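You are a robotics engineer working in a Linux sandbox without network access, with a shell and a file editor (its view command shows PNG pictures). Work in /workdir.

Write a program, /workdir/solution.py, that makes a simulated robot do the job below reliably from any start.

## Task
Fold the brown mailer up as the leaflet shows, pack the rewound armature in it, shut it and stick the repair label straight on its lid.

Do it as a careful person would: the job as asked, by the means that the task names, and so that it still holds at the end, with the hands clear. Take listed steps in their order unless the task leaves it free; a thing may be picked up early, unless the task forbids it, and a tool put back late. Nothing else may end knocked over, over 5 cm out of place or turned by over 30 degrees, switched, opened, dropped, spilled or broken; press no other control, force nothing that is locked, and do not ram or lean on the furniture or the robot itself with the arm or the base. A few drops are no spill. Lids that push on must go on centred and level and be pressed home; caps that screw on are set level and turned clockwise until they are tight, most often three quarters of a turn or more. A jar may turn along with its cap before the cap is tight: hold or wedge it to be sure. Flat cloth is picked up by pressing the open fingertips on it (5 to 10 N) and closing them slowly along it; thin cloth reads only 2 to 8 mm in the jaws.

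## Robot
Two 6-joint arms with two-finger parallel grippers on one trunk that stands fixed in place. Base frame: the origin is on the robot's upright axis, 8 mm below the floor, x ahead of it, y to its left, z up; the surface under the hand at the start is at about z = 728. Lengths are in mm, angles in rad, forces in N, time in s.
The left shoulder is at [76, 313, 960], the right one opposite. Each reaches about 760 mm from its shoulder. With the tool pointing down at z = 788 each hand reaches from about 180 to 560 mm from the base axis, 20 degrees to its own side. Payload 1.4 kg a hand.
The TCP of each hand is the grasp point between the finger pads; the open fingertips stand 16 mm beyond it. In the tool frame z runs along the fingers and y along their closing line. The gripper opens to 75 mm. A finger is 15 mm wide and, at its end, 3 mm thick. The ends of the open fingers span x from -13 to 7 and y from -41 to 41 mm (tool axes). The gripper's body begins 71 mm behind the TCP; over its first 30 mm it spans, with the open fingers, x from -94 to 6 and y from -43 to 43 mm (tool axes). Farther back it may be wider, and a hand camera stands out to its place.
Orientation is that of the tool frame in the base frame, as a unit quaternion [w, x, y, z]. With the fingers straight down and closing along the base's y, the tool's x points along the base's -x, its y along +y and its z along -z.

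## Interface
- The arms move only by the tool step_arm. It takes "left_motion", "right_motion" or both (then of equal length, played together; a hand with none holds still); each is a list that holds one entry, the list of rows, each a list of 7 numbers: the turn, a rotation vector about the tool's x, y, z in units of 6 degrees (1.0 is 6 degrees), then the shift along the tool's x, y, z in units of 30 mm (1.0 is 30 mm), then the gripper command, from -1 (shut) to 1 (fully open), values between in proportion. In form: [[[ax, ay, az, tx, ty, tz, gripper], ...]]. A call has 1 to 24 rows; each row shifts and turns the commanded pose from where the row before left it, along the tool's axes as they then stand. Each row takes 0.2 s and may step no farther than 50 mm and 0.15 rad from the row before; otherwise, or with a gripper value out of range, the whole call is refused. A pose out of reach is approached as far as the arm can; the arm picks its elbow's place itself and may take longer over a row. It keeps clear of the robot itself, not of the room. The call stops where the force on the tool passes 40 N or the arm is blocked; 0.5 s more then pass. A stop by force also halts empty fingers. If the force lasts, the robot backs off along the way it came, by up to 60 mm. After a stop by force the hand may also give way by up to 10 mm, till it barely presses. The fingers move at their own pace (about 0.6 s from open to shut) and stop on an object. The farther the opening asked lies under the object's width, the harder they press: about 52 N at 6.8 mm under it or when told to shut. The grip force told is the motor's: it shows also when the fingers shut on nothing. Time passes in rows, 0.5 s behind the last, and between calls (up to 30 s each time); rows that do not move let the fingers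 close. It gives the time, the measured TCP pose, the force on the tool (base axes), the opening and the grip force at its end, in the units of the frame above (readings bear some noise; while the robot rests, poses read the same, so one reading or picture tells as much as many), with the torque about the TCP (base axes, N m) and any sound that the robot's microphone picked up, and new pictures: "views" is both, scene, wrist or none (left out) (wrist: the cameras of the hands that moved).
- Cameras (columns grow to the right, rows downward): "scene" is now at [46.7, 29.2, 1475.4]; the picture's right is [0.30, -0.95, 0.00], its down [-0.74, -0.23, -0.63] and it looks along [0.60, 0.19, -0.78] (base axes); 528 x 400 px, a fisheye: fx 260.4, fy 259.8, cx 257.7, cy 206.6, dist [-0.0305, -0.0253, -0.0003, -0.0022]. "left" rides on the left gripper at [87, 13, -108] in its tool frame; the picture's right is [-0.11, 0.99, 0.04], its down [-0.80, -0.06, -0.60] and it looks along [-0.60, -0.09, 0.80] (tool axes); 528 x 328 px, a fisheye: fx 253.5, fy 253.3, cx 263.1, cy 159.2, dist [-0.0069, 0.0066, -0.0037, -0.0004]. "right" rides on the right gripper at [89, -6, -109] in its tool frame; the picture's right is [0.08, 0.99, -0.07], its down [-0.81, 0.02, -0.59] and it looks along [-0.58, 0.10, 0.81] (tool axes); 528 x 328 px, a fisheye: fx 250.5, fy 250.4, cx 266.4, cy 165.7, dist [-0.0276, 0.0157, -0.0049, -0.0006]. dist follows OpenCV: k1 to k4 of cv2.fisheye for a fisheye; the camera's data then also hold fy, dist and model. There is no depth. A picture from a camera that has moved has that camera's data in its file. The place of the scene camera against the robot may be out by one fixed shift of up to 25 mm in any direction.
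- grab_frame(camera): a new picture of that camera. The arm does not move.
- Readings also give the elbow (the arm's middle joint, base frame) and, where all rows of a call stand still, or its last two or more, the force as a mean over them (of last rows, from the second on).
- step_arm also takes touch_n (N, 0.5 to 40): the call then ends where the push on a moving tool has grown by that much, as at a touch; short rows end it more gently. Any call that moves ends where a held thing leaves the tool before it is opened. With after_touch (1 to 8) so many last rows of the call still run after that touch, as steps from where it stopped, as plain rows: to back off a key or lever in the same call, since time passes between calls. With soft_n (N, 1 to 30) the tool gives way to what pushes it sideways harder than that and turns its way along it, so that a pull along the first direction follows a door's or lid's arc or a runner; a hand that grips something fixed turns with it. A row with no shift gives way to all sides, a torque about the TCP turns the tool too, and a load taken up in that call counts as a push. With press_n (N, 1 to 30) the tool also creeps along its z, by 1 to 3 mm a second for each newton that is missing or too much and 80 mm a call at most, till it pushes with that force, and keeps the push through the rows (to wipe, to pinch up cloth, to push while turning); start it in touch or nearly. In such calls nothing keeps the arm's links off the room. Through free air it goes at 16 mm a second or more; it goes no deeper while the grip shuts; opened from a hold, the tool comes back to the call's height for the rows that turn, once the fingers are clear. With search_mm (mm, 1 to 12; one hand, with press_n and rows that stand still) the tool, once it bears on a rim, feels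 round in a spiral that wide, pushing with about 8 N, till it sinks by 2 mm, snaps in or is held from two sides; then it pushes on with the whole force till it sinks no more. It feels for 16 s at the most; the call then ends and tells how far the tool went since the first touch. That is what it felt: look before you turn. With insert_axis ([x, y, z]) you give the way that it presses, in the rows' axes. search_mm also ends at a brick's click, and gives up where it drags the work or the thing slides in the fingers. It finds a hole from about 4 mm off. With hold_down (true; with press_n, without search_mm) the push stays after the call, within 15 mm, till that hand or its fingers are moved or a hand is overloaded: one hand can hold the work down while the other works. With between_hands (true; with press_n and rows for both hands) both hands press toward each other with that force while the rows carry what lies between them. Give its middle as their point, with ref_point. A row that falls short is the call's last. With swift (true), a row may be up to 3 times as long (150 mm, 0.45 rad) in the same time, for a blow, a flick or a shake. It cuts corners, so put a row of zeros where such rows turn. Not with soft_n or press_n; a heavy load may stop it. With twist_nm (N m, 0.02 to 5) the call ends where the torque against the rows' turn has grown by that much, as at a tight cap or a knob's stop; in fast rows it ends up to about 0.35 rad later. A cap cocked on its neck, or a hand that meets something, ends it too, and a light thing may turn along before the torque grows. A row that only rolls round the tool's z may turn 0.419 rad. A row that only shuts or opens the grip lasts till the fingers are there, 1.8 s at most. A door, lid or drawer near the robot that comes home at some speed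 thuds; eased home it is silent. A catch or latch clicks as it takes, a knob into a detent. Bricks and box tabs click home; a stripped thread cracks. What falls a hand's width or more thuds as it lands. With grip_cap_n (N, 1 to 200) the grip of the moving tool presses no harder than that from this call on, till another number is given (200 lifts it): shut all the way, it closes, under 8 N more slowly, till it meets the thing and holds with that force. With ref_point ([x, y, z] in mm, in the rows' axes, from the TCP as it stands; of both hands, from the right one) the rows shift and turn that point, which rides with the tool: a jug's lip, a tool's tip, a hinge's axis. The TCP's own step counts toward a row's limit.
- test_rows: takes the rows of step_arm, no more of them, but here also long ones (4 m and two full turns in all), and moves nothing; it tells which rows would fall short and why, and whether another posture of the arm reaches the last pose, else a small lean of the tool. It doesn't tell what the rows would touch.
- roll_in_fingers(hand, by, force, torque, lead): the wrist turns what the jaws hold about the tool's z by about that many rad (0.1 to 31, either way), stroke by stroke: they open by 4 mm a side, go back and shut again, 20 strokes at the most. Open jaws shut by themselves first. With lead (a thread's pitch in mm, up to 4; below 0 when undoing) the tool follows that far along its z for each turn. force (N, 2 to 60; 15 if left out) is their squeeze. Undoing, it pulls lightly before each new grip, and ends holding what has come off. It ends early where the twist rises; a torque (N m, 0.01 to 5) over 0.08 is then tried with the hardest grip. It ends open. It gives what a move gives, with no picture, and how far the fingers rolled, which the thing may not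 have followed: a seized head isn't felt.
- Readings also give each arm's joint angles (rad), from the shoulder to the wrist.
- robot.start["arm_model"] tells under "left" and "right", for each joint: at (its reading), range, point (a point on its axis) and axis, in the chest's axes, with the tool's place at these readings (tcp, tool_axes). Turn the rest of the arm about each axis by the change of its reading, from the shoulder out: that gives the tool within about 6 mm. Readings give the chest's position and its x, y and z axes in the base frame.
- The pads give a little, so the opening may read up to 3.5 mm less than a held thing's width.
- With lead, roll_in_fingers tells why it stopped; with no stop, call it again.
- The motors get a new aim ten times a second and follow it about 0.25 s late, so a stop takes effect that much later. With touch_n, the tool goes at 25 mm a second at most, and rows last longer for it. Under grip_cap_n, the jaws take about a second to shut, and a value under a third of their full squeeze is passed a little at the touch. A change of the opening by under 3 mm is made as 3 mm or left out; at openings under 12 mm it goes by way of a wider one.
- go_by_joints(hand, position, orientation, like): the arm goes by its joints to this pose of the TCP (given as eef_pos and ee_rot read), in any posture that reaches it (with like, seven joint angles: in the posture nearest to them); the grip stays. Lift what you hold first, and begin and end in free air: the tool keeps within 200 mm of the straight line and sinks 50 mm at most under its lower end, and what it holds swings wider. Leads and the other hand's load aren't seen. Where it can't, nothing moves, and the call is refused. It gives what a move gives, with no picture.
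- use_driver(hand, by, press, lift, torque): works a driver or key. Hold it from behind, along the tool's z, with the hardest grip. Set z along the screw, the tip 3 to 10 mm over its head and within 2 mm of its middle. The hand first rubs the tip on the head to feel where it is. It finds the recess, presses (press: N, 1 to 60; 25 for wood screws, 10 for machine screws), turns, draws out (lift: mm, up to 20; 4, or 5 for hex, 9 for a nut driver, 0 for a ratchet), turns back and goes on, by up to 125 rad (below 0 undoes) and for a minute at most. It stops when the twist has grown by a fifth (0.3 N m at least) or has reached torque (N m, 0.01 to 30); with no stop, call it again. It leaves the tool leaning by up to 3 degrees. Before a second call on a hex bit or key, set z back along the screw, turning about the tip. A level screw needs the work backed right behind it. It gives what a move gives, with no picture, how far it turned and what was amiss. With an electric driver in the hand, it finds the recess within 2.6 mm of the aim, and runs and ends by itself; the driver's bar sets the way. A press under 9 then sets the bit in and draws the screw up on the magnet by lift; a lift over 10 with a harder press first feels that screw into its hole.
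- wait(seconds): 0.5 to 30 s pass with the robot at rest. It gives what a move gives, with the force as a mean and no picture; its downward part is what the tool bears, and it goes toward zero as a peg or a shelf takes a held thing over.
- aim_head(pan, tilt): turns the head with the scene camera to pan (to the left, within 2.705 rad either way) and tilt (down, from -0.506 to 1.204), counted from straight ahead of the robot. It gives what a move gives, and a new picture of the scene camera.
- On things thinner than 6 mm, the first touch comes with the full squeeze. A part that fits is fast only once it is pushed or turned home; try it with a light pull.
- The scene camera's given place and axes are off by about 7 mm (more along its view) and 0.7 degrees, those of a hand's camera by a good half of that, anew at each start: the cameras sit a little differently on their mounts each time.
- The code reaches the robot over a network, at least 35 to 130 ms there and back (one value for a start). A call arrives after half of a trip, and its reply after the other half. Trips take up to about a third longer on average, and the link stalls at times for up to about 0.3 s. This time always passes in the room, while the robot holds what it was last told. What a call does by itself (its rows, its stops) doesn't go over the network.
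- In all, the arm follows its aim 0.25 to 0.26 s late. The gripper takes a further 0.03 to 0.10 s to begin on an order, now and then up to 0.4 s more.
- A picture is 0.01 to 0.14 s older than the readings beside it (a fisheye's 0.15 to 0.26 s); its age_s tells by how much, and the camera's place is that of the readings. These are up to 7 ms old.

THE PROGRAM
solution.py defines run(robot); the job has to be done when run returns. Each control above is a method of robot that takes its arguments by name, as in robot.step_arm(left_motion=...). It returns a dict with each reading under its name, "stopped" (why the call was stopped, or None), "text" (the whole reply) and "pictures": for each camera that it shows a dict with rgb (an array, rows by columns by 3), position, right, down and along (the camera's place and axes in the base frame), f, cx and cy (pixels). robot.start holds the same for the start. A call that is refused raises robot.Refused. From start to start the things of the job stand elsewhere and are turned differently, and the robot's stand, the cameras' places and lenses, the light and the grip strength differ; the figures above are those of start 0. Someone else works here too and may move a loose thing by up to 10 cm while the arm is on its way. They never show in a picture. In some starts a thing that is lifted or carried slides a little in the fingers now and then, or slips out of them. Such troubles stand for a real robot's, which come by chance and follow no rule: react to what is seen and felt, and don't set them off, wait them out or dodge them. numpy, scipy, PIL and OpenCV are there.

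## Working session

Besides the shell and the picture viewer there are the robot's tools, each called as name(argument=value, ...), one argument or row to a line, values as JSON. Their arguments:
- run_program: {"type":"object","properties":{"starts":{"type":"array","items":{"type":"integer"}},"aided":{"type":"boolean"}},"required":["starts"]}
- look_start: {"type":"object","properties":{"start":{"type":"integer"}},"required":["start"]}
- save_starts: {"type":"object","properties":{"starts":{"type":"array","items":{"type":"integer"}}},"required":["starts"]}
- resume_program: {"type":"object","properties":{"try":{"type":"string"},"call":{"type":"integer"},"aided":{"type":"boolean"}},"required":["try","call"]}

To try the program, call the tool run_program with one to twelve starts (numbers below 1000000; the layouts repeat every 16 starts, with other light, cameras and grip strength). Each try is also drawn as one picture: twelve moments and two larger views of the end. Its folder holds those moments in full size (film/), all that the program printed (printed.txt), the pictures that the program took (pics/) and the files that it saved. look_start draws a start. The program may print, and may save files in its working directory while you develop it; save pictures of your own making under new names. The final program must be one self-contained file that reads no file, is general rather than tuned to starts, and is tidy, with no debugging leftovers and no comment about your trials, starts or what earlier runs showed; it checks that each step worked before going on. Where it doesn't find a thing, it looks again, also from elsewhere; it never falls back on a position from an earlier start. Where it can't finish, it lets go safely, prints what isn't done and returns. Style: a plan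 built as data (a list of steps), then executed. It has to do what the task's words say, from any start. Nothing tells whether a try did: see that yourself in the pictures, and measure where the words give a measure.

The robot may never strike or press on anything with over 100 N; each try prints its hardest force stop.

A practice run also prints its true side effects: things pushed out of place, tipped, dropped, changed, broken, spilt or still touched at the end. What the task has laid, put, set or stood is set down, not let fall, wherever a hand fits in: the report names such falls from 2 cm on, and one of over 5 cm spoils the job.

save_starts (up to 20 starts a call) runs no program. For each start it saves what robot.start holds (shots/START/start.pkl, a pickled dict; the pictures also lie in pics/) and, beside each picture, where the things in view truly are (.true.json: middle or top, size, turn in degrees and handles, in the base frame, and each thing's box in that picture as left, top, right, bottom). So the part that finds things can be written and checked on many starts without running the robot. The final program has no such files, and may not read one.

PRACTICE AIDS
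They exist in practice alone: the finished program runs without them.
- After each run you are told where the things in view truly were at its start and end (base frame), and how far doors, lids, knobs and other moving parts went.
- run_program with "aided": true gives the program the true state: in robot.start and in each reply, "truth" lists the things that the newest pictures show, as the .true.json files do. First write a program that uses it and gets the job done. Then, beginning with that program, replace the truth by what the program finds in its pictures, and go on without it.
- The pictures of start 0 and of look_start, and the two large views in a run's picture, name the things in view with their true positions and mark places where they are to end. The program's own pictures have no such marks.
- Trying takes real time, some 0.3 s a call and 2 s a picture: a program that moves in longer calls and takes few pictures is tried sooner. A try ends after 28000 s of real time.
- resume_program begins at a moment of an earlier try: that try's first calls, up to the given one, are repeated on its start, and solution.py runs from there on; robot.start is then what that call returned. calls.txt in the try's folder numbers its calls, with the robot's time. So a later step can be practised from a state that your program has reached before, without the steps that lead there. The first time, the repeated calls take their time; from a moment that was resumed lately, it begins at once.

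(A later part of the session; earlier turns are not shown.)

run_program(
  starts=[141,56,49,52,55,57,58,60,62,63,64],
  aided=true,
)

```text
start 141: the program ran to its end; ended at 770 s after 534 calls; force stops 0; side effects: none; picture: runs/126_start141/film.png
truly, at the start (base frame, mm): brown mailer middle [517.0, 95.0, 718.0], turned 148.0 degrees; rewound armature middle [639.0, 310.0, 734.0], turned -92.0 degrees; brown mailer inside top [515.0, 91.0, 719.0], turned 148.0 degrees; repair label middle [467.0, -336.0, 792.0], turned -75.0 degrees; label feeder middle [515.0, -323.0, 754.0], turned -75.0 degrees; brown mailer right inner wall middle [354.0, 198.0, 718.0], turned to -0.0 degrees (shut 90.0, open 0.0); brown mailer right wall top middle [381.0, 181.0, 718.0], turned to -0.0 degrees (shut 90.0, open 0.0); brown mailer right front ear middle [460.0, 219.0, 718.0], turned to -0.0 degrees (shut 90.0, open 0.0)
truly, at the end (base frame, mm): brown mailer middle [389.0, 61.0, 718.0], turned -88.0 degrees; brown mailer inside top [393.0, 61.0, 719.0], turned -88.0 degrees; repair label middle [467.0, -336.0, 792.0], turned -75.0 degrees; label feeder middle [515.0, -323.0, 754.0], turned -75.0 degrees; brown mailer left wall top middle [385.0, 156.0, 776.0], turned to 94.2 degrees (shut 90.0, open 0.0); brown mailer left outer wall middle [385.0, 159.0, 747.0], turned to 89.6 degrees (shut 90.0, open 0.0); brown mailer lid middle [389.0, 61.0, 774.0], turned to 91.5 degrees (shut 90.0, open 0.0); brown mailer front wall middle [342.0, 59.0, 747.0], turned to 89.1 degrees (shut 90.0, open 0.0); brown mailer right wall top middle [393.0, -35.0, 777.0], turned to 86.6 degrees (shut 90.0, open 0.0); brown mailer back wall middle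 [435.0, 62.0, 747.0], turned to 91.3 degrees (shut 90.0, open 0.0); brown mailer right outer wall middle [393.0, -38.0, 747.0], turned to 89.5 degrees (shut 90.0, open 0.0); brown mailer right inner wall middle [393.0, -31.0, 748.0], turned to 92.7 degrees (shut 90.0, open 0.0); brown mailer right lid wing middle [394.0, -26.0, 753.0], turned to 90.6 degrees (shut 90.0, open 0.0)
truly, parts that move: brown mailer right inner wall turns from 90 (shut) to 0 (open) degrees: -0 at the start, -0 to 108.9 on the way, 92.7 at the end; brown mailer right wall top turns from 90 (shut) to 0 (open) degrees: -0 at the start, -0 to 97.1 on the way, 86.6 at the end; brown mailer right front ear turns from 90 (shut) to 0 (open) degrees: -0 at the start, -16.6 to 164.2 on the way, 89.4 at the end; brown mailer right outer wall turns from 90 (shut) to 0 (open) degrees: -0 at the start, -0.8 to 90.4 on the way, 89.5 at the end; brown mailer back wall turns from 90 (shut) to 0 (open) degrees: -0 at the start, -0 to 147.2 on the way, 91.3 at the end; brown mailer right back ear turns from 90 (shut) to 0 (open) degrees: 0 at the start, -26.3 to 150 on the way, 89.4 at the end; brown mailer front wall turns from 90 (shut) to 0 (open) degrees: 0 at the start, 0 to 144.1 on the way, 89.1 at the end; brown mailer lid turns from 90 (shut) to 0 (open) degrees: -0 at the start, -1.6 to 91.5 on the way, 91.5 at the end

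start 56: the program ran to its end; ended at 732 s after 517 calls; force stops 0; side effects: none; picture: runs/126_start56/film.png
truly, at the start (base frame, mm): brown mailer middle [323.0, -43.0, 728.0], turned -96.0 degrees; rewound armature middle [318.0, 256.0, 745.0], turned -40.0 degrees; brown mailer inside top [327.0, -43.0, 730.0], turned -96.0 degrees; repair label middle [262.0, -366.0, 802.0], turned -106.0 degrees; brown mailer left outer wall middle [336.0, 85.0, 728.0], turned to -0.0 degrees (shut 90.0, open 0.0); brown mailer left wall top middle [339.0, 117.0, 728.0], turned to -0.0 degrees (shut 90.0, open 0.0); brown mailer right inner wall middle [304.0, -235.0, 728.0], turned to -0.0 degrees (shut 90.0, open 0.0); brown mailer right wall top middle [307.0, -203.0, 728.0], turned to -0.0 degrees (shut 90.0, open 0.0); brown mailer left front ear middle [260.0, 79.0, 728.0], turned to -0.0 degrees (shut 90.0, open 0.0); brown mailer right back ear middle [386.0, -165.0, 728.0], turned to 0.0 degrees (shut 90.0, open 0.0); brown mailer right outer wall middle [310.0, -170.0, 728.0], turned to -0.0 degrees (shut 90.0, open 0.0); brown mailer left inner wall middle [342.0, 149.0, 728.0], turned to -0.0 degrees (shut 90.0, open 0.0); brown mailer left back ear middle [408.0, 64.0, 728.0], turned to 0.0 degrees (shut 90.0, open 0.0); label feeder middle [310.0, -379.0, 764.0], turned -106.0 degrees; brown mailer right lid wing middle [462.0, -165.0, 728.0], turned to 0.0 degrees (shut 90.0, open 0.0); brown mailer front wall middle [248.0, -35.0, 728.0], turned to 0.0 degrees (shut 90.0, open 0.0)
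truly, at the end (base frame, mm): repair label middle [262.0, -366.0, 802.0], turned -106.0 degrees; label feeder middle [310.0, -379.0, 764.0], turned -106.0 degrees; brown mailer left wall top middle [395.0, 112.0, 787.0], turned to 94.7 degrees (shut 90.0, open 0.0); brown mailer left outer wall middle [395.0, 115.0, 758.0], turned to 89.6 degrees (shut 90.0, open 0.0); brown mailer left inner wall middle [395.0, 108.0, 758.0], turned to 84.6 degrees (shut 90.0, open 0.0); brown mailer right wall top middle [398.0, -79.0, 788.0], turned to 87.6 degrees (shut 90.0, open 0.0); brown mailer lid middle [396.0, 17.0, 785.0], turned to 91.5 degrees (shut 90.0, open 0.0); brown mailer right outer wall middle [398.0, -82.0, 758.0], turned to 89.5 degrees (shut 90.0, open 0.0); brown mailer front wall middle [349.0, 16.0, 758.0], turned to 89.1 degrees (shut 90.0, open 0.0); brown mailer tuck flap middle [352.0, 16.0, 757.0], turned to 88.1 degrees (shut 90.0, open 0.0); brown mailer right inner wall middle [397.0, -75.0, 759.0], turned to 91.7 degrees (shut 90.0, open 0.0); brown mailer right lid wing middle [399.0, -70.0, 764.0], turned to 91.6 degrees (shut 90.0, open 0.0); brown mailer back wall middle [442.0, 17.0, 758.0], turned to 91.3 degrees (shut 90.0, open 0.0); leaflet middle [685.0, -201.0, 860.0], turned -101.0 degrees
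truly, parts that move: brown mailer left outer wall turns from 90 (shut) to 0 (open) degrees: -0 at the start, -0 to 90.4 on the way, 89.6 at the end; brown mailer left wall top turns from 90 (shut) to 0 (open) degrees: -0 at the start, -1.5 to 98.7 on the way, 94.7 at the end; brown mailer right inner wall turns from 90 (shut) to 0 (open) degrees: -0 at the start, -0 to 109.7 on the way, 91.7 at the end; brown mailer right wall top turns from 90 (shut) to 0 (open) degrees: -0 at the start, -0 to 97.4 on the way, 87.6 at the end; brown mailer left front ear turns from 90 (shut) to 0 (open) degrees: -0 at the start, -17.7 to 168.8 on the way, 89.4 at the end; brown mailer right back ear turns from 90 (shut) to 0 (open) degrees: 0 at the start, -20.4 to 149.8 on the way, 89.4 at the end; brown mailer right outer wall turns from 90 (shut) to 0 (open) degrees: -0 at the start, -0 to 90.4 on the way, 89.5 at the end; brown mailer left inner wall turns from 90 (shut) to 0 (open) degrees: -0 at the start, -0.3 to 109.9 on the way, 84.6 at the end

start 49: the program ran to its end; ended at 707 s after 507 calls; force stops 0; side effects: none; picture: runs/126_start49/film.png
truly, at the start (base frame, mm): brown mailer middle [443.0, 69.0, 726.0], turned -62.0 degrees; rewound armature middle [551.0, 354.0, 742.0], turned 0.0 degrees; brown mailer inside top [447.0, 71.0, 727.0], turned -62.0 degrees; repair label middle [325.0, -393.0, 800.0], turned -102.0 degrees; label feeder middle [374.0, -403.0, 762.0], turned -102.0 degrees; brown mailer left inner wall middle [352.0, 239.0, 726.0], turned to -0.0 degrees (shut 90.0, open 0.0); brown mailer left wall top middle [367.0, 211.0, 726.0], turned to -0.0 degrees (shut 90.0, open 0.0); brown mailer left back ear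 middle [454.0, 206.0, 726.0], turned to 0.0 degrees (shut 90.0, open 0.0); brown mailer left outer wall middle [382.0, 182.0, 726.0], turned to -0.0 degrees (shut 90.0, open 0.0); brown mailer left lid wing middle [524.0, 236.0, 726.0], turned to 0.0 degrees (shut 90.0, open 0.0)
truly, at the end (base frame, mm): repair label middle [325.0, -393.0, 800.0], turned -102.0 degrees; label feeder middle [374.0, -403.0, 762.0], turned -102.0 degrees; brown mailer left wall top middle [411.0, 104.0, 784.0], turned to 94.7 degrees (shut 90.0, open 0.0); brown mailer left outer wall middle [410.0, 107.0, 755.0], turned to 89.6 degrees (shut 90.0, open 0.0); brown mailer left inner wall middle [411.0, 100.0, 755.0], turned to 84.6 degrees (shut 90.0, open 0.0); brown mailer left lid wing middle [413.0, 95.0, 761.0], turned to 90.6 degrees (shut 90.0, open 0.0); brown mailer right wall top middle [427.0, -86.0, 784.0], turned to 94.1 degrees (shut 90.0, open 0.0); brown mailer right outer wall middle [427.0, -89.0, 755.0], turned to 89.5 degrees (shut 90.0, open 0.0); brown mailer right inner wall middle [427.0, -82.0, 755.0], turned to 85.2 degrees (shut 90.0, open 0.0); brown mailer lid middle [419.0, 9.0, 782.0], turned to 91.5 degrees (shut 90.0, open 0.0); brown mailer right lid wing middle [428.0, -77.0, 761.0], turned to 92.1 degrees (shut 90.0, open 0.0); brown mailer front wall middle [372.0, 5.0, 755.0], turned to 89.1 degrees (shut 90.0, open 0.0); brown mailer tuck flap middle [375.0, 5.0, 754.0], turned to 88.1 degrees (shut 90.0, open 0.0); brown mailer back wall middle [464.0, 13.0, 755.0], turned to 91.3 degrees (shut 90.0, open 0.0)
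truly, parts that move: brown mailer left inner wall turns from 90 (shut) to 0 (open) degrees: -0 at the start, -1.5 to 104.4 on the way, 84.6 at the end; brown mailer left wall top turns from 90 (shut) to 0 (open) degrees: -0 at the start, -1.5 to 98.5 on the way, 94.7 at the end; brown mailer left back ear turns from 90 (shut) to 0 (open) degrees: 0 at the start, -19.2 to 155.7 on the way, 89.4 at the end; brown mailer left outer wall turns from 90 (shut) to 0 (open) degrees: -0 at the start, -0.1 to 90.4 on the way, 89.6 at the end; brown mailer left lid wing turns from 90 (shut) to 0 (open) degrees: 0 at the start, -0.5 to 172 on the way, 90.6 at the end; brown mailer left front ear turns from 90 (shut) to 0 (open) degrees: -0 at the start, -15.2 to 169.2 on the way, 89.4 at the end; brown mailer front wall turns from 90 (shut) to 0 (open) degrees: 0 at the start, 0 to 143.7 on the way, 89.1 at the end; brown mailer back wall turns from 90 (shut) to 0 (open) degrees: -0 at the start, -0 to 144.7 on the way, 91.3 at the end

start 52: the program ran to its end; ended at 796 s after 532 calls; force stops 0; side effects: none; picture: runs/126_start52/film.png
truly, at the start (base frame, mm): brown mailer middle [442.0, 21.0, 715.0], turned -55.0 degrees; rewound armature middle [352.0, 258.0, 732.0], turned 174.0 degrees; brown mailer inside top [446.0, 23.0, 717.0], turned -55.0 degrees; repair label middle [428.0, -301.0, 789.0], turned -109.0 degrees; brown mailer front wall middle [381.0, -23.0, 715.0], turned to 0.0 degrees (shut 90.0, open 0.0); brown mailer right front ear middle [449.0, -116.0, 715.0], turned to -0.0 degrees (shut 90.0, open 0.0); brown mailer left front ear middle [315.0, 71.0, 715.0], turned to -0.0 degrees (shut 90.0, open 0.0); brown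 mailer left wall top middle [349.0, 152.0, 715.0], turned to -0.0 degrees (shut 90.0, open 0.0); brown mailer left outer wall middle [368.0, 125.0, 715.0], turned to -0.0 degrees (shut 90.0, open 0.0); brown mailer left inner wall middle [331.0, 178.0, 715.0], turned to -0.0 degrees (shut 90.0, open 0.0); brown mailer right outer wall middle [517.0, -83.0, 715.0], turned to -0.0 degrees (shut 90.0, open 0.0); brown mailer left back ear middle [436.0, 158.0, 715.0], turned to 0.0 degrees (shut 90.0, open 0.0); brown mailer right wall top middle [536.0, -110.0, 715.0], turned to -0.0 degrees (shut 90.0, open 0.0); brown mailer right inner wall middle [554.0, -136.0, 715.0], turned to -0.0 degrees (shut 90.0, open 0.0); label feeder middle [475.0, -317.0, 751.0], turned -109.0 degrees; brown mailer back wall middle [505.0, 65.0, 715.0], turned to -0.0 degrees (shut 90.0, open 0.0)
truly, at the end (base frame, mm): repair label middle [428.0, -301.0, 789.0], turned -109.0 degrees; label feeder middle [475.0, -317.0, 751.0], turned -109.0 degrees; brown mailer left wall top middle [403.0, 190.0, 774.0], turned to 94.1 degrees (shut 90.0, open 0.0); brown mailer left outer wall middle [403.0, 193.0, 745.0], turned to 89.6 degrees (shut 90.0, open 0.0); brown mailer left inner wall middle [403.0, 186.0, 745.0], turned to 85.1 degrees (shut 90.0, open 0.0); brown mailer left lid wing middle [405.0, 180.0, 751.0], turned to 93.4 degrees (shut 90.0, open 0.0); brown mailer lid middle [404.0, 95.0, 772.0], turned to 91.5 degrees (shut 90.0, open 0.0); brown mailer front wall middle [357.0, 94.0, 744.0], turned to 89.1 degrees (shut 90.0, open 0.0); brown mailer tuck flap middle [360.0, 94.0, 744.0], turned to 88.1 degrees (shut 90.0, open 0.0); brown mailer back wall middle [450.0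, 95.0, 745.0], turned to 91.3 degrees (shut 90.0, open 0.0); brown mailer right wall top middle [406.0, -1.0, 774.0], turned to 93.9 degrees (shut 90.0, open 0.0); brown mailer right outer wall middle [406.0, -4.0, 745.0], turned to 89.5 degrees (shut 90.0, open 0.0); brown mailer right inner wall middle [405.0, 3.0, 745.0], turned to 85.4 degrees (shut 90.0, open 0.0); brown mailer right lid wing middle [407.0, 8.0, 751.0], turned to 91.4 degrees (shut 90.0, open 0.0); leaflet middle [766.0, -169.0, 846.0], turned -91.0 degrees
truly, parts that move: brown mailer front wall turns from 90 (shut) to 0 (open) degrees: 0 at the start, 0 to 143.7 on the way, 89.1 at the end; brown mailer right front ear turns from 90 (shut) to 0 (open) degrees: -0 at the start, -15.8 to 165.4 on the way, 89.4 at the end; brown mailer left front ear turns from 90 (shut) to 0 (open) degrees: -0 at the start, -15.8 to 171.5 on the way, 89.4 at the end; brown mailer left wall top turns from 90 (shut) to 0 (open) degrees: -0 at the start, -0 to 98.5 on the way, 94.1 at the end; brown mailer left outer wall turns from 90 (shut) to 0 (open) degrees: -0 at the start, -0 to 90.4 on the way, 89.6 at the end; brown mailer left inner wall turns from 90 (shut) to 0 (open) degrees: -0 at the start, -0 to 111 on the way, 85.1 at the end; brown mailer right outer wall turns from 90 (shut) to 0 (open) degrees: -0 at the start, -0 to 90.4 on the way, 89.5 at the end; brown mailer left back ear turns from 90 (shut) to 0 (open) degrees: 0 at the start, -27 to 149.8 on the way, 89.4 at the end

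start 55: the program ran to its end; ended at 695 s after 493 calls; force stops 0; side effects: none; picture: runs/126_start55/film.png
truly, at the start (base frame, mm): brown mailer middle [335.0, 4.0, 724.0], turned -75.0 degrees; rewound armature middle [213.0, 337.0, 741.0], turned 52.0 degrees; brown mailer inside top [339.0, 5.0, 726.0], turned -75.0 degrees; repair label middle [413.0, -435.0, 798.0], turned -54.0 degrees; brown mailer right inner wall middle [383.0, -182.0, 724.0], turned to -0.0 degrees (shut 90.0, open 0.0); brown mailer right wall top middle [375.0, -151.0, 724.0], turned to -0.0 degrees (shut 90.0, open 0.0); brown mailer right outer wall middle [367.0, -119.0, 724.0], turned to -0.0 degrees (shut 90.0, open 0.0); brown mailer right front ear middle [292.0, -126.0, 724.0], turned to -0.0 degrees (shut 90.0, open 0.0); brown mailer left outer wall middle [302.0, 128.0, 724.0], turned to -0.0 degrees (shut 90.0, open 0.0); brown mailer left wall top middle [294.0, 160.0, 724.0], turned to -0.0 degrees (shut 90.0, open 0.0); brown mailer left inner wall middle [286.0, 191.0, 724.0], turned to -0.0 degrees (shut 90.0, open 0.0); brown mailer left back ear middle [378.0, 134.0, 724.0], turned to 0.0 degrees (shut 90.0, open 0.0); brown mailer left front ear middle [234.0, 97.0, 724.0], turned to -0.0 degrees (shut 90.0, open 0.0); brown mailer right back ear middle [436.0, -88.0, 724.0], turned to 0.0 degrees (shut 90.0, open 0.0); brown mailer back wall middle [408.0, 24.0, 724.0], turned to -0.0 degrees (shut 90.0, open 0.0); brown mailer left lid wing middle [453.0, 147.0, 724.0], turned to 0.0 degrees (shut 90.0, open 0.0)
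truly, at the end (base frame, mm): brown mailer middle [382.0, 7.0, 724.0], turned -86.0 degrees; repair label middle [413.0, -435.0, 798.0], turned -54.0 degrees; label feeder middle [454.0, -406.0, 760.0], turned -54.0 degrees; brown mailer left wall top middle [377.0, 102.0, 784.0], turned to 82.8 degrees (shut 90.0, open 0.0); brown mailer left outer wall middle [376.0, 106.0, 754.0], turned to 89.6 degrees (shut 90.0, open 0.0); brown mailer lid middle [383.0, 7.0, 781.0], turned to 91.5 degrees (shut 90.0, open 0.0); brown mailer front wall middle [336.0, 4.0, 754.0], turned to 89.1 degrees (shut 90.0, open 0.0); brown mailer right wall top middle [388.0, -88.0, 783.0], turned to 94.4 degrees (shut 90.0, open 0.0); brown mailer right outer wall middle [388.0, -91.0, 754.0], turned to 89.6 degrees (shut 90.0, open 0.0); brown mailer right inner wall middle [388.0, -84.0, 754.0], turned to 84.9 degrees (shut 90.0, open 0.0); winding wire reel middle [802.0, -549.0, 758.0], turned -67.0 degrees; leaflet middle [710.0, -109.0, 856.0], turned -99.0 degrees
truly, parts that move: brown mailer right inner wall turns from 90 (shut) to 0 (open) degrees: -0 at the start, -0 to 109.9 on the way, 84.9 at the end; brown mailer right wall top turns from 90 (shut) to 0 (open) degrees: -0 at the start, -0 to 97.2 on the way, 94.4 at the end; brown mailer right outer wall turns from 90 (shut) to 0 (open) degrees: -0 at the start, -0 to 90.4 on the way, 89.6 at the end; brown mailer right front ear turns from 90 (shut) to 0 (open) degrees: -0 at the start, -17.7 to 168.2 on the way, 89.4 at the end; brown mailer left outer wall turns from 90 (shut) to 0 (open) degrees: -0 at the start, -0 to 90.4 on the way, 89.6 at the end; brown mailer left wall top turns from 90 (shut) to 0 (open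) degrees: -0 at the start, -1.4 to 98.6 on the way, 82.8 at the end; brown mailer left inner wall turns from 90 (shut) to 0 (open) degrees: -0 at the start, -0.4 to 110.1 on the way, 96.5 at the end; brown mailer left back ear turns from 90 (shut) to 0 (open) degrees: 0 at the start, -22.6 to 147.7 on the way, 89.4 at the end

start 57: the program ran to its end; ended at 786 s after 522 calls; force stops 0; side effects: none; picture: runs/126_start57/film.png
truly, at the start (base frame, mm): brown mailer middle [410.0, 242.0, 717.0], turned -143.0 degrees; rewound armature middle [445.0, 472.0, 734.0], turned -124.0 degrees; brown mailer inside top [412.0, 239.0, 719.0], turned -143.0 degrees; repair label middle [492.0, -316.0, 791.0], turned -62.0 degrees; brown mailer right front ear middle [273.0, 233.0, 717.0], turned to -0.0 degrees (shut 90.0, open 0.0); brown mailer front wall middle [365.0, 303.0, 717.0], turned to 0.0 degrees (shut 90.0, open 0.0); brown mailer right outer wall middle [307.0, 166.0, 717.0], turned to -0.0 degrees (shut 90.0, open 0.0); brown mailer right wall top middle [281.0, 146.0, 717.0], turned to -0.0 degrees (shut 90.0, open 0.0); brown mailer right inner wall middle [255.0, 127.0, 717.0], turned to 0.0 degrees (shut 90.0, open 0.0); label feeder middle [536.0, -292.0, 753.0], turned -62.0 degrees; brown mailer right back ear middle [362.0, 114.0, 717.0], turned to 0.0 degrees (shut 90.0, open 0.0); brown mailer back wall middle [455.0, 181.0, 717.0], turned to -0.0 degrees (shut 90.0, open 0.0); brown mailer left front ear middle [458.0, 370.0, 717.0], turned to -0.0 degrees (shut 90.0, open 0.0); brown mailer left outer wall middle [513.0, 318.0, 717.0], turned to -0.0 degrees (shut 90.0, open 0.0); brown mailer right lid wing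 middle [413.0, 57.0, 717.0], turned to 0.0 degrees (shut 90.0, open 0.0); brown mailer lid middle [500.0, 121.0, 717.0], turned to -0.0 degrees (shut 90.0, open 0.0)
truly, at the end (base frame, mm): brown mailer middle [398.0, 109.0, 717.0], turned -85.0 degrees; repair label middle [492.0, -316.0, 791.0], turned -62.0 degrees; label feeder middle [536.0, -292.0, 753.0], turned -62.0 degrees; brown mailer left wall top middle [391.0, 204.0, 776.0], turned to 93.7 degrees (shut 90.0, open 0.0); brown mailer left outer wall middle [391.0, 207.0, 747.0], turned to 89.5 degrees (shut 90.0, open 0.0); brown mailer lid middle [399.0, 109.0, 774.0], turned to 91.5 degrees (shut 90.0, open 0.0); brown mailer front wall middle [352.0, 105.0, 746.0], turned to 89.1 degrees (shut 90.0, open 0.0); brown mailer back wall middle [444.0, 113.0, 747.0], turned to 91.3 degrees (shut 90.0, open 0.0); brown mailer right wall top middle [406.0, 14.0, 776.0], turned to 94.0 degrees (shut 90.0, open 0.0); brown mailer right lid wing middle [407.0, 22.0, 753.0], turned to 90.2 degrees (shut 90.0, open 0.0); brown mailer right inner wall middle [406.0, 18.0, 747.0], turned to 85.2 degrees (shut 90.0, open 0.0); brown mailer right outer wall middle [406.0, 11.0, 747.0], turned to 89.5 degrees (shut 90.0, open 0.0); winding wire reel middle [857.0, -490.0, 752.0], turned -99.0 degrees
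truly, parts that move: brown mailer right front ear turns from 90 (shut) to 0 (open) degrees: -0 at the start, -18 to 166.4 on the way, 89.4 at the end; brown mailer front wall turns from 90 (shut) to 0 (open) degrees: 0 at the start, 0 to 144.5 on the way, 89.1 at the end; brown mailer right outer wall turns from 90 (shut) to 0 (open) degrees: -0 at the start, -0 to 90.4 on the way, 89.5 at the end; brown mailer right wall top turns from 90 (shut) to 0 (open) degrees: -0 at the start, -0 to 97.5 on the way, 94 at the end; brown mailer right inner wall turns from 90 (shut) to 0 (open) degrees: 0 at the start, 0 to 109.6 on the way, 85.2 at the end; brown mailer right back ear turns from 90 (shut) to 0 (open) degrees: 0 at the start, -13.3 to 151.7 on the way, 89.4 at the end; brown mailer back wall turns from 90 (shut) to 0 (open) degrees: -0 at the start, -0 to 142.5 on the way, 91.3 at the end; brown mailer left front ear turns from 90 (shut) to 0 (open) degrees: -0 at the start, -18 to 168.8 on the way, 89.4 at the end

start 58: the program ran to its end; ended at 780 s after 538 calls; force stops 0; side effects: none; picture: runs/126_start58/film.png
truly, at the start (base frame, mm): brown mailer middle [393.0, 54.0, 731.0], turned 175.0 degrees; rewound armature middle [394.0, 345.0, 748.0], turned 145.0 degrees; brown mailer inside top [393.0, 50.0, 733.0], turned 175.0 degrees; repair label middle [414.0, -255.0, 805.0], turned -122.0 degrees; brown mailer right lid wing middle [272.0, -85.0, 731.0], turned to 0.0 degrees (shut 90.0, open 0.0); brown mailer right back ear middle [272.0, -9.0, 731.0], turned to 0.0 degrees (shut 90.0, open 0.0); brown mailer front wall middle [400.0, 129.0, 731.0], turned to 0.0 degrees (shut 90.0, open 0.0); brown mailer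 lid middle [380.0, -96.0, 731.0], turned to -0.0 degrees (shut 90.0, open 0.0); brown mailer back wall middle [386.0, -22.0, 731.0], turned to -0.0 degrees (shut 90.0, open 0.0); brown mailer right front ear middle [286.0, 139.0, 731.0], turned to -0.0 degrees (shut 90.0, open 0.0); brown mailer right outer wall middle [266.0, 66.0, 731.0], turned to -0.0 degrees (shut 90.0, open 0.0); brown mailer right wall top middle [233.0, 69.0, 731.0], turned to -0.0 degrees (shut 90.0, open 0.0); brown mailer tuck flap middle [373.0, -166.0, 731.0], turned to -0.0 degrees (shut 90.0, open 0.0); brown mailer right inner wall middle [201.0, 72.0, 731.0], turned to -0.0 degrees (shut 90.0, open 0.0); brown mailer left front ear middle [515.0, 118.0, 731.0], turned to -0.0 degrees (shut 90.0, open 0.0); brown mailer left lid wing middle [487.0, -105.0, 731.0], turned to 0.0 degrees (shut 90.0, open 0.0)
truly, at the end (base frame, mm): repair label middle [414.0, -255.0, 805.0], turned -122.0 degrees; label feeder middle [457.0, -281.0, 767.0], turned -122.0 degrees; brown mailer left wall top middle [366.0, 218.0, 790.0], turned to 93.9 degrees (shut 90.0, open 0.0); brown mailer left outer wall middle [366.0, 222.0, 761.0], turned to 89.6 degrees (shut 90.0, open 0.0); brown mailer left lid wing middle [368.0, 210.0, 767.0], turned to 91.4 degrees (shut 90.0, open 0.0); brown mailer left inner wall middle [366.0, 214.0, 761.0], turned to 85.4 degrees (shut 90.0, open 0.0); brown mailer lid middle [370.0, 123.0, 788.0], turned to 91.2 degrees (shut 90.0, open 0.0); brown mailer front wall middle [323.0, 121.0, 760.0], turned to 89.1 degrees (shut 90.0, open 0.0); brown mailer tuck flap middle [326.0, 121.0, 760.0], turned to 88.4 degrees (shut 90.0, open 0.0); brown mailer back wall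 middle [416.0, 125.0, 761.0], turned to 91.3 degrees (shut 90.0, open 0.0); brown mailer right wall top middle [374.0, 28.0, 790.0], turned to 94.1 degrees (shut 90.0, open 0.0); brown mailer right outer wall middle [374.0, 25.0, 761.0], turned to 89.6 degrees (shut 90.0, open 0.0); brown mailer right inner wall middle [373.0, 32.0, 761.0], turned to 85.2 degrees (shut 90.0, open 0.0); brown mailer right lid wing middle [375.0, 37.0, 767.0], turned to 91.8 degrees (shut 90.0, open 0.0); leaflet middle [689.0, 189.0, 862.0], turned -69.0 degrees; winding wire reel middle [779.0, -445.0, 767.0], turned -123.0 degrees
truly, parts that move: brown mailer right lid wing turns from 90 (shut) to 0 (open) degrees: 0 at the start, 0 to 172 on the way, 91.8 at the end; brown mailer right back ear turns from 90 (shut) to 0 (open) degrees: 0 at the start, -24 to 156.9 on the way, 89.4 at the end; brown mailer front wall turns from 90 (shut) to 0 (open) degrees: 0 at the start, 0 to 144.4 on the way, 89.1 at the end; brown mailer lid turns from 90 (shut) to 0 (open) degrees: -0 at the start, -1.8 to 91.2 on the way, 91.2 at the end; brown mailer back wall turns from 90 (shut) to 0 (open) degrees: -0 at the start, -0 to 146.4 on the way, 91.3 at the end; brown mailer right front ear turns from 90 (shut) to 0 (open) degrees: -0 at the start, -17.4 to 165.3 on the way, 89.4 at the end; brown mailer right outer wall turns from 90 (shut) to 0 (open) degrees: -0 at the start, -0 to 90.5 on the way, 89.6 at the end; brown mailer right wall top turns from 90 (shut) to 0 (open) degrees: -0 at the start, -0 to 97.5 on the way, 94.1 at the end

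start 60: the program ran to its end; ended at 334 s after 198 calls; force stops 0; side effects: none; picture: runs/126_start60/film.png
truly, at the start (base frame, mm): brown mailer middle [457.0, 77.0, 725.0], turned 133.0 degrees; rewound armature middle [487.0, 368.0, 742.0], turned -130.0 degrees; brown mailer inside top [454.0, 75.0, 727.0], turned 133.0 degrees; repair label middle [509.0, -291.0, 799.0], turned -107.0 degrees; brown mailer left lid wing middle [420.0, -104.0, 725.0], turned to 0.0 degrees (shut 90.0, open 0.0); brown mailer tuck flap middle [294.0, -73.0, 725.0], turned to -0.0 degrees (shut 90.0, open 0.0); brown mailer lid middle [346.0, -25.0, 725.0], turned to -0.0 degrees (shut 90.0, open 0.0); brown mailer left back ear middle [480.0, -57.0, 725.0], turned to 0.0 degrees (shut 90.0, open 0.0); brown mailer back wall middle [401.0, 26.0, 725.0], turned to -0.0 degrees (shut 90.0, open 0.0); brown mailer left outer wall middle [544.0, -17.0, 725.0], turned to -0.0 degrees (shut 90.0, open 0.0); label feeder middle [556.0, -306.0, 761.0], turned -107.0 degrees; brown mailer left wall top middle [566.0, -41.0, 725.0], turned to -0.0 degrees (shut 90.0, open 0.0); brown mailer right lid wing middle [273.0, 55.0, 725.0], turned to 0.0 degrees (shut 90.0, open 0.0); brown mailer left inner wall middle [588.0, -64.0, 725.0], turned to -0.0 degrees (shut 90.0, open 0.0); brown mailer right back ear middle [324.0, 111.0, 725.0], turned to 0.0 degrees (shut 90.0, open 0.0); brown mailer left front ear middle [589.0, 44.0, 725.0], turned to -0.0 degrees (shut 90.0, open 0.0)
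truly, at the end (base frame, mm): brown mailer middle [389.0, 44.0, 772.0], turned -19.0 degrees; rewound armature middle [386.0, 456.0, 742.0], turned 180.0 degrees; brown mailer inside top [390.0, 46.0, 769.0], turned -19.0 degrees; repair label middle [509.0, -291.0, 799.0], turned -107.0 degrees; brown mailer left lid wing middle [326.0, 189.0, 728.0], turned to 0.0 degrees (shut 90.0, open 0.0); brown mailer tuck flap middle [451.0, 221.0, 728.0], turned to -0.1 degrees (shut 90.0, open 0.0); brown mailer left front ear middle [285.0, 94.0, 828.0], turned to -6.1 degrees (shut 90.0, open 0.0); label feeder middle [556.0, -306.0, 761.0], turned -107.0 degrees; brown mailer lid middle [428.0, 154.0, 728.0], turned to 0.6 degrees (shut 90.0, open 0.0); brown mailer left back ear middle [294.0, 120.0, 726.0], turned to -2.5 degrees (shut 90.0, open 0.0); brown mailer front wall middle [394.0, 57.0, 826.0], turned to 86.6 degrees (shut 90.0, open 0.0); brown mailer left outer wall middle [268.0, 86.0, 772.0], turned to 0.1 degrees (shut 90.0, open 0.0); brown mailer left wall top middle [237.0, 97.0, 772.0], turned to -1.4 degrees (shut 90.0, open 0.0); brown mailer left inner wall middle [207.0, 106.0, 772.0], turned to -1.4 degrees (shut 90.0, open 0.0); brown mailer back wall middle [403.0, 84.0, 727.0], turned to 73.9 degrees (shut 90.0, open 0.0); brown mailer right lid wing middle [530.0, 118.0, 728.0], turned to 0.1 degrees (shut 90.0, open 0.0)
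truly, parts that move: brown mailer left lid wing turns from 90 (shut) to 0 (open) degrees: 0 at the start, 0 to 0.1 on the way, 0 at the end; brown mailer tuck flap turns from 90 (shut) to 0 (open) degrees: -0 at the start, -1 to -0 on the way, -0.1 at the end; brown mailer lid turns from 90 (shut) to 0 (open) degrees: -0 at the start, -0.1 to 1.5 on the way, 0.6 at the end; brown mailer left back ear turns from 90 (shut) to 0 (open) degrees: 0 at the start, -17.4 to 0 on the way, -2.5 at the end; brown mailer back wall turns from 90 (shut) to 0 (open) degrees: -0 at the start, -0 to 143.9 on the way, 73.9 at the end; brown mailer left outer wall turns from 90 (shut) to 0 (open) degrees: -0 at the start, -1.3 to 2.5 on the way, 0.1 at the end; brown mailer left wall top turns from 90 (shut) to 0 (open) degrees: -0 at the start, -2.2 to 0.1 on the way, -1.4 at the end; brown mailer right lid wing turns from 90 (shut) to 0 (open) degrees: 0 at the start, 0 to 1.9 on the way, 0.1 at the end

start 62: the program ran to its end; ended at 759 s after 519 calls; force stops 0; side effects: none; picture: runs/126_start62/film.png
truly, at the start (base frame, mm): brown mailer middle [454.0, -110.0, 723.0], turned -113.0 degrees; rewound armature middle [402.0, 292.0, 740.0], turned -100.0 degrees; brown mailer inside top [458.0, -111.0, 725.0], turned -113.0 degrees; repair label middle [488.0, -410.0, 797.0], turned -98.0 degrees; label feeder middle [537.0, -417.0, 759.0], turned -98.0 degrees; brown mailer right inner wall middle [378.0, -287.0, 723.0], turned to -0.0 degrees (shut 90.0, open 0.0); brown mailer right wall top middle [390.0, -257.0, 723.0], turned to -0.0 degrees (shut 90.0, open 0.0); brown mailer right outer wall middle [403.0, -227.0, 723.0], turned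 to -0.0 degrees (shut 90.0, open 0.0); brown mailer right back ear middle [477.0, -245.0, 723.0], turned to 0.0 degrees (shut 90.0, open 0.0); brown mailer right front ear middle [340.0, -186.0, 723.0], turned to -0.0 degrees (shut 90.0, open 0.0)
truly, at the end (base frame, mm): brown mailer middle [401.0, -18.0, 723.0], turned -88.0 degrees; repair label middle [488.0, -410.0, 797.0], turned -98.0 degrees; label feeder middle [537.0, -417.0, 759.0], turned -98.0 degrees; brown mailer left wall top middle [398.0, 77.0, 782.0], turned to 92.4 degrees (shut 90.0, open 0.0); brown mailer left outer wall middle [398.0, 81.0, 753.0], turned to 89.5 degrees (shut 90.0, open 0.0); brown mailer left lid wing middle [400.0, 69.0, 759.0], turned to 90.5 degrees (shut 90.0, open 0.0); brown mailer right wall top middle [404.0, -113.0, 782.0], turned to 88.0 degrees (shut 90.0, open 0.0); brown mailer right outer wall middle [404.0, -116.0, 753.0], turned to 89.5 degrees (shut 90.0, open 0.0); brown mailer right inner wall middle [404.0, -109.0, 754.0], turned to 91.3 degrees (shut 90.0, open 0.0); brown mailer right lid wing middle [406.0, -104.0, 759.0], turned to 91.8 degrees (shut 90.0, open 0.0); brown mailer lid middle [401.0, -18.0, 780.0], turned to 91.5 degrees (shut 90.0, open 0.0); brown mailer front wall middle [354.0, -20.0, 752.0], turned to 89.1 degrees (shut 90.0, open 0.0); brown mailer back wall middle [447.0, -16.0, 753.0], turned to 91.3 degrees (shut 90.0, open 0.0)
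truly, parts that move: brown mailer right inner wall turns from 90 (shut) to 0 (open) degrees: -0 at the start, -0 to 107.3 on the way, 91.3 at the end; brown mailer right wall top turns from 90 (shut) to 0 (open) degrees: -0 at the start, -0 to 95.7 on the way, 88 at the end; brown mailer right outer wall turns from 90 (shut) to 0 (open) degrees: -0 at the start, -0 to 90.4 on the way, 89.5 at the end; brown mailer right back ear turns from 90 (shut) to 0 (open) degrees: 0 at the start, -21.7 to 145.9 on the way, 89.4 at the end; brown mailer right front ear turns from 90 (shut) to 0 (open) degrees: -0 at the start, -14.1 to 172 on the way, 89.6 at the end; brown mailer right lid wing turns from 90 (shut) to 0 (open) degrees: 0 at the start, 0 to 172 on the way, 91.8 at the end; brown mailer front wall turns from 90 (shut) to 0 (open) degrees: 0 at the start, 0 to 143.2 on the way, 89.1 at the end; brown mailer left front ear turns from 90 (shut) to 0 (open) degrees: -0 at the start, -14.1 to 169.8 on the way, 89.7 at the end

start 63: the program ran to its end; ended at 735 s after 518 calls; force stops 0; side effects: none; picture: runs/126_start63/film.png
truly, at the start (base frame, mm): brown mailer middle [441.0, 135.0, 712.0], turned -78.0 degrees; rewound armature middle [536.0, 441.0, 728.0], turned 164.0 degrees; brown mailer inside top [445.0, 136.0, 713.0], turned -78.0 degrees; repair label middle [502.0, -206.0, 786.0], turned -64.0 degrees; brown mailer left front ear middle [345.0, 232.0, 712.0], turned to -0.0 degrees (shut 90.0, open 0.0); brown mailer left outer wall middle [415.0, 260.0, 712.0], turned to -0.0 degrees (shut 90.0, open 0.0); brown mailer front wall middle [367.0, 119.0, 712.0], turned to 0.0 degrees (shut 90.0, open 0.0); brown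 mailer left wall top middle [408.0, 292.0, 712.0], turned to -0.0 degrees (shut 90.0, open 0.0); brown mailer left inner wall middle [402.0, 323.0, 712.0], turned to -0.0 degrees (shut 90.0, open 0.0); brown mailer left back ear middle [490.0, 263.0, 712.0], turned to 0.0 degrees (shut 90.0, open 0.0); brown mailer back wall middle [516.0, 150.0, 712.0], turned to -0.0 degrees (shut 90.0, open 0.0); brown mailer right front ear middle [392.0, 7.0, 712.0], turned to -0.0 degrees (shut 90.0, open 0.0); brown mailer left lid wing middle [566.0, 271.0, 712.0], turned to 0.0 degrees (shut 90.0, open 0.0); brown mailer right outer wall middle [467.0, 9.0, 712.0], turned to -0.0 degrees (shut 90.0, open 0.0); brown mailer lid middle [588.0, 166.0, 712.0], turned to -0.0 degrees (shut 90.0, open 0.0); brown mailer right back ear middle [538.0, 37.0, 712.0], turned to 0.0 degrees (shut 90.0, open 0.0)
truly, at the end (base frame, mm): repair label middle [502.0, -206.0, 786.0], turned -64.0 degrees; brown mailer left wall top middle [409.0, 294.0, 771.0], turned to 94.7 degrees (shut 90.0, open 0.0); label feeder middle [547.0, -184.0, 748.0], turned -64.0 degrees; brown mailer left lid wing middle [411.0, 285.0, 747.0], turned to 91.2 degrees (shut 90.0, open 0.0); brown mailer left outer wall middle [409.0, 297.0, 741.0], turned to 89.6 degrees (shut 90.0, open 0.0); brown mailer left inner wall middle [409.0, 290.0, 742.0], turned to 84.6 degrees (shut 90.0, open 0.0); brown mailer lid middle [414.0, 199.0, 769.0], turned to 91.5 degrees (shut 90.0, open 0.0); brown mailer front wall middle [367.0, 196.0, 741.0], turned to 89.1 degrees (shut 90.0, open 0.0); brown mailer back wall middle [460.0, 201.0, 741.0], turned to 91.3 degrees (shut 90.0, open 0.0); brown mailer right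 wall top middle [419.0, 104.0, 771.0], turned to 94.2 degrees (shut 90.0, open 0.0); brown mailer right lid wing middle [421.0, 113.0, 747.0], turned to 91.7 degrees (shut 90.0, open 0.0); brown mailer right inner wall middle [419.0, 108.0, 742.0], turned to 85.1 degrees (shut 90.0, open 0.0); brown mailer right outer wall middle [419.0, 101.0, 741.0], turned to 89.5 degrees (shut 90.0, open 0.0)
truly, parts that move: brown mailer left front ear turns from 90 (shut) to 0 (open) degrees: -0 at the start, -18.5 to 170.9 on the way, 89.4 at the end; brown mailer left outer wall turns from 90 (shut) to 0 (open) degrees: -0 at the start, -0.1 to 90.4 on the way, 89.6 at the end; brown mailer front wall turns from 90 (shut) to 0 (open) degrees: 0 at the start, 0 to 144.8 on the way, 89.1 at the end; brown mailer left wall top turns from 90 (shut) to 0 (open) degrees: -0 at the start, -0 to 98.3 on the way, 94.7 at the end; brown mailer left inner wall turns from 90 (shut) to 0 (open) degrees: -0 at the start, -0 to 108.7 on the way, 84.6 at the end; brown mailer left back ear turns from 90 (shut) to 0 (open) degrees: 0 at the start, -16.3 to 142.9 on the way, 89.4 at the end; brown mailer back wall turns from 90 (shut) to 0 (open) degrees: -0 at the start, -0 to 143.5 on the way, 91.3 at the end; brown mailer right front ear turns from 90 (shut) to 0 (open) degrees: -0 at the start, -18.5 to 165.7 on the way, 89.4 at the end

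start 64: the program ran to its end; ended at 744 s after 512 calls; force stops 0; side effects: none; picture: runs/126_start64/film.png
truly, at the start (base frame, mm): brown mailer middle [391.0, 82.0, 729.0], turned 83.0 degrees; rewound armature middle [510.0, 301.0, 746.0], turned -170.0 degrees; brown mailer inside top [387.0, 83.0, 731.0], turned 83.0 degrees; repair label middle [393.0, -305.0, 803.0], turned -73.0 degrees; brown mailer left inner wall middle [366.0, -109.0, 729.0], turned to -0.0 degrees (shut 90.0, open 0.0); brown mailer left wall top middle [370.0, -77.0, 729.0], turned to -0.0 degrees (shut 90.0, open 0.0); brown mailer left outer wall middle [374.0, -44.0, 729.0], turned to -0.0 degrees (shut 90.0, open 0.0); label feeder middle [441.0, -290.0, 765.0], turned -73.0 degrees; brown mailer left front ear middle [450.0, -41.0, 729.0], turned to -0.0 degrees (shut 90.0, open 0.0); brown mailer left back ear middle [302.0, -22.0, 729.0], turned to 0.0 degrees (shut 90.0, open 0.0); brown mailer left lid wing middle [228.0, -6.0, 729.0], turned to 0.0 degrees (shut 90.0, open 0.0); brown mailer front wall middle [466.0, 73.0, 729.0], turned to -0.0 degrees (shut 90.0, open 0.0); brown mailer back wall middle [315.0, 92.0, 729.0], turned to -0.0 degrees (shut 90.0, open 0.0); brown mailer lid middle [241.0, 102.0, 729.0], turned to -0.0 degrees (shut 90.0, open 0.0); brown mailer right inner wall middle [415.0, 274.0, 729.0], turned to -0.0 degrees (shut 90.0, open 0.0); brown mailer tuck flap middle [171.0, 111.0, 729.0], turned to -0.0 degrees (shut 90.0, open 0.0)
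truly, at the end (base frame, mm): repair label middle [393.0, -305.0, 803.0], turned -73.0 degrees; label feeder middle [441.0, -290.0, 765.0], turned -73.0 degrees; brown mailer left wall top middle [390.0, 207.0, 788.0], turned to 89.7 degrees (shut 90.0, open 0.0); brown mailer left outer wall middle [390.0, 211.0, 759.0], turned to 89.5 degrees (shut 90.0, open 0.0); brown mailer left inner wall middle [390.0, 203.0, 760.0], turned to 89.6 degrees (shut 90.0, open 0.0); brown mailer lid middle [396.0, 112.0, 786.0], turned to 91.5 degrees (shut 90.0, open 0.0); brown mailer front wall middle [349.0, 109.0, 759.0], turned to 89.1 degrees (shut 90.0, open 0.0); brown mailer tuck flap middle [352.0, 110.0, 758.0], turned to 88.1 degrees (shut 90.0, open 0.0); brown mailer back wall middle [441.0, 115.0, 759.0], turned to 91.3 degrees (shut 90.0, open 0.0); brown mailer right wall top middle [401.0, 17.0, 788.0], turned to 92.1 degrees (shut 90.0, open 0.0); brown mailer right lid wing middle [402.0, 27.0, 765.0], turned to 93.1 degrees (shut 90.0, open 0.0); brown mailer right outer wall middle [401.0, 14.0, 759.0], turned to 89.5 degrees (shut 90.0, open 0.0); brown mailer right inner wall middle [401.0, 21.0, 759.0], turned to 87.2 degrees (shut 90.0, open 0.0); winding wire reel middle [641.0, -589.0, 765.0], turned -173.0 degrees
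truly, parts that move: brown mailer left inner wall turns from 90 (shut) to 0 (open) degrees: -0 at the start, -1.4 to 111.4 on the way, 89.6 at the end; brown mailer left wall top turns from 90 (shut) to 0 (open) degrees: -0 at the start, -1.4 to 98.6 on the way, 89.7 at the end; brown mailer left outer wall turns from 90 (shut) to 0 (open) degrees: -0 at the start, -0 to 90.4 on the way, 89.5 at the end; brown mailer left front ear turns from 90 (shut) to 0 (open) degrees: -0 at the start, -17 to 172 on the way, 89.5 at the end; brown mailer left back ear turns from 90 (shut) to 0 (open) degrees: 0 at the start, -20.6 to 145 on the way, 89.4 at the end; brown mailer left lid wing turns from 90 (shut) to 0 (open) degrees: 0 at the start, -0.1 to 172 on the way, 92.4 at the end; brown mailer front wall turns from 90 (shut) to 0 (open) degrees: -0 at the start, -0 to 144.2 on the way, 89.1 at the end; brown mailer back wall turns from 90 (shut) to 0 (open) degrees: -0 at the start, -0 to 145.2 on the way, 91.3 at the end
```

```bash
cd /workdir && for r in runs/126_*; do echo $r; cat $r/printed.txt | tail -3; grep -o "on lid[^|]*| LAB[^t]*" $r/out.txt | tail -1; done; cat dev/harness.py | head -80
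```

```text
runs/126_start141
runs/126_start49
runs/126_start52
runs/126_start55
runs/126_start56
runs/126_start57
runs/126_start58
runs/126_start60
runs/126_start62
runs/126_start63
runs/126_start64
# development harness: runs PLAN[FIRST:LAST], logs truth against belief, saves the job's state after each step
import time as _time
from collections import defaultdict
def true_things(job,cams=('scene',)):
    job.robot.tag='dev'; T={}
    for c in cams:
        for t in job.robot.grab_frame(camera=c).get('truth',[]): T[t['name']]=t
    job.robot.tag=''; return T
FOLDNAME={'front wall':'front','back wall':'back','lid':'lid','tuck flap':'tuck'}
for s_,n_ in ((-1,'left'),(1,'right')):
    for a_,b_ in (('outer wall','outer'),('wall top','top'),('inner wall','inner'),('front ear','front ear'),('back ear','back ear'),('lid wing','wing')): FOLDNAME[n_+' '+a_]=(b_,s_)
def report(job,tag='',T=None):
    T=T or job.robot.truth; m=T.get('brown mailer'); o=[]
    if m and job.box:
        true=flat_pose(*(vec(*m['centre'])-1.5*Z),m['yaw']) if job.folds.get('lid',0)<60 else true_box(T)
        if 'learn' in tag: o+=['frame',true.p-job.box.p]; job.dev=job.box*true.inverse()
        e=job.box.inverse()*getattr(job,'dev',Pose())*true; b=tuple(int(v) for v in(*true.p[:2],true.yaw))
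        if ':' in tag: o+=[b]
        if max(*abs(e.p[:2]),abs(e.yaw))>1.5: o+=[f'err {e.p[0]:.0f},{e.p[1]:.0f},{e.yaw:.0f}']
        if m['tilt']>1: o+=[f"tilt {m['tilt']}"]
    for n,t in sorted(T.items()):
        if 'now' in t:
            k=SHORT[n[13:]]; b=job.folds.get(FOLDNAME[n[13:]],0)
            if abs(t['now']-_SEEN.get(k,0))>2.5 or 'look' in tag and abs(b-t['now'])>9: o.append(f"{k}={t['now']:.0f}"+(f"({b:.0f})" if abs(b-t['now'])>3 and 'look' in tag else '')); _SEEN[k]=t['now']
    if ':' in tag: note(*(f'UNR {k[0]}:{k[1]}{k[2]}{v}' for k,v in _UN.items()),f'#{job.robot.n}',tag,*o); print(); _UN.clear()
    else: note(tag,*o)
def peek(job,tag=''):
    true_things(job,('right','left','scene')); report(job,' .'+tag)
def label_report(job,seen=None):
    T={**job.robot.truth,**({} if seen else true_things(job,('left','scene')))}; t=T.get('repair label'); true=flat_pose(*t['centre'],t['yaw']+90); m=T['brown mailer lid']
    if seen: e=seen.inverse()*job.dev*true; note('lab.err',e.p,wrap((job.dev*true).yaw-bearing(seen.R[:,1])+90),'tilt',t['tilt'])
    else:
        b=true_box(T); e=(b*LABEL_PLACE).inverse()*true; note('LAB',e.p,e.yaw,'tilt',t['tilt'],'z',np.array(t['foot_top_z'])-b.p[2],'lid',m['now'])
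def feeder(job):
    T=true_things(job,('scene','right')); l=T.get('repair label',{}); note('feeder',T.get('label feeder',{}).get('centre'),l.get('centre'),l.get('tilt'))
def true_box(T):
    w=T['brown mailer front wall']; yaw=bearing(-vec(*w['axis'])); return flat_pose(*(w['pivot']+46.4*turn(Z,yaw)[:,1]-1.5*Z),yaw)
def save_state(job,k):
    r=job.robot; job.robot=None
    class P(pickle.Pickler):
        def persistent_id(s,o): return o.__name__ if isinstance(o,type) and globals().get(o.__name__) is o else None
    with open(f'state{k}.pkl','wb') as f: P(f).dump((job,r.n))
    job.robot=r
def load_state(path):
    class U(pickle.Unpickler):
        def persistent_load(s,n): return globals()[n]
    return U(open(path,'rb')).load()
def run(robot):
    robot=dev_start(robot); first=0
    if RESUME:
        import glob
        first=RESUME[1]; job,robot.n=load_state(sorted(glob.glob(f'/workdir/runs/{RESUME[0]}*/state{first}.pkl'),key=len)[0]); job.robot=robot; job.__dict__={**Job(robot).__dict__,**job.__dict__} if 'arm_model' in robot.start else {'card_seen':{c:[.41] for c in('scene','left','right')},'bench_seen':defaultdict(list),'bench_tints':None,'lid_bent':0,'label_held':None,'label_laid':False,**job.__dict__}
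    else: job=Job(robot)
    _JOB[0]=job
    k=first; fails=[]
    while k<min(LAST,len(PLAN)):
        step=PLAN[k]
        try: ok=perform(job,step)
        except Exception as e:
            note('CRASH',repr(e),[(f.name,f.lineno) for f in traceback.extract_tb(e.__traceback__)[1:7]]); report(job,f'{k}:x'); break
        if not ok:
            fails.append(k)
            if fails.count(k)>=(TRIES if k>4 else 3): report(job,f'{k}:x'); break
            k-=step.back; continue
        report(job,f'{k}:{step.action.__name__}'); k+=1
        save_state(job,k)
    note('cpu',_time.process_time())
_row_to=Arm.row_to; _JOB=[None]
def _watch(arm,aim):
    job=_JOB[0]
    if job and job.bench and aim.pose.p[2]<job.level+90:
        r=job.bench.room_for([aim.pose])
        if r<12:
            f=[f for f in traceback.extract_stack() if f.name not in('_watch','move','travel','park','<listcomp>','<dictcomp>','push_against','settle','touch_down','swing')][-1]
            if f.name!='take_label': k=('NEAR '+f.name,'',arm.name[0]); _UN[k]=min(_UN.get(k,99),int(r))
    return _row_to(arm,aim)
Arm.row_to=_watch
```

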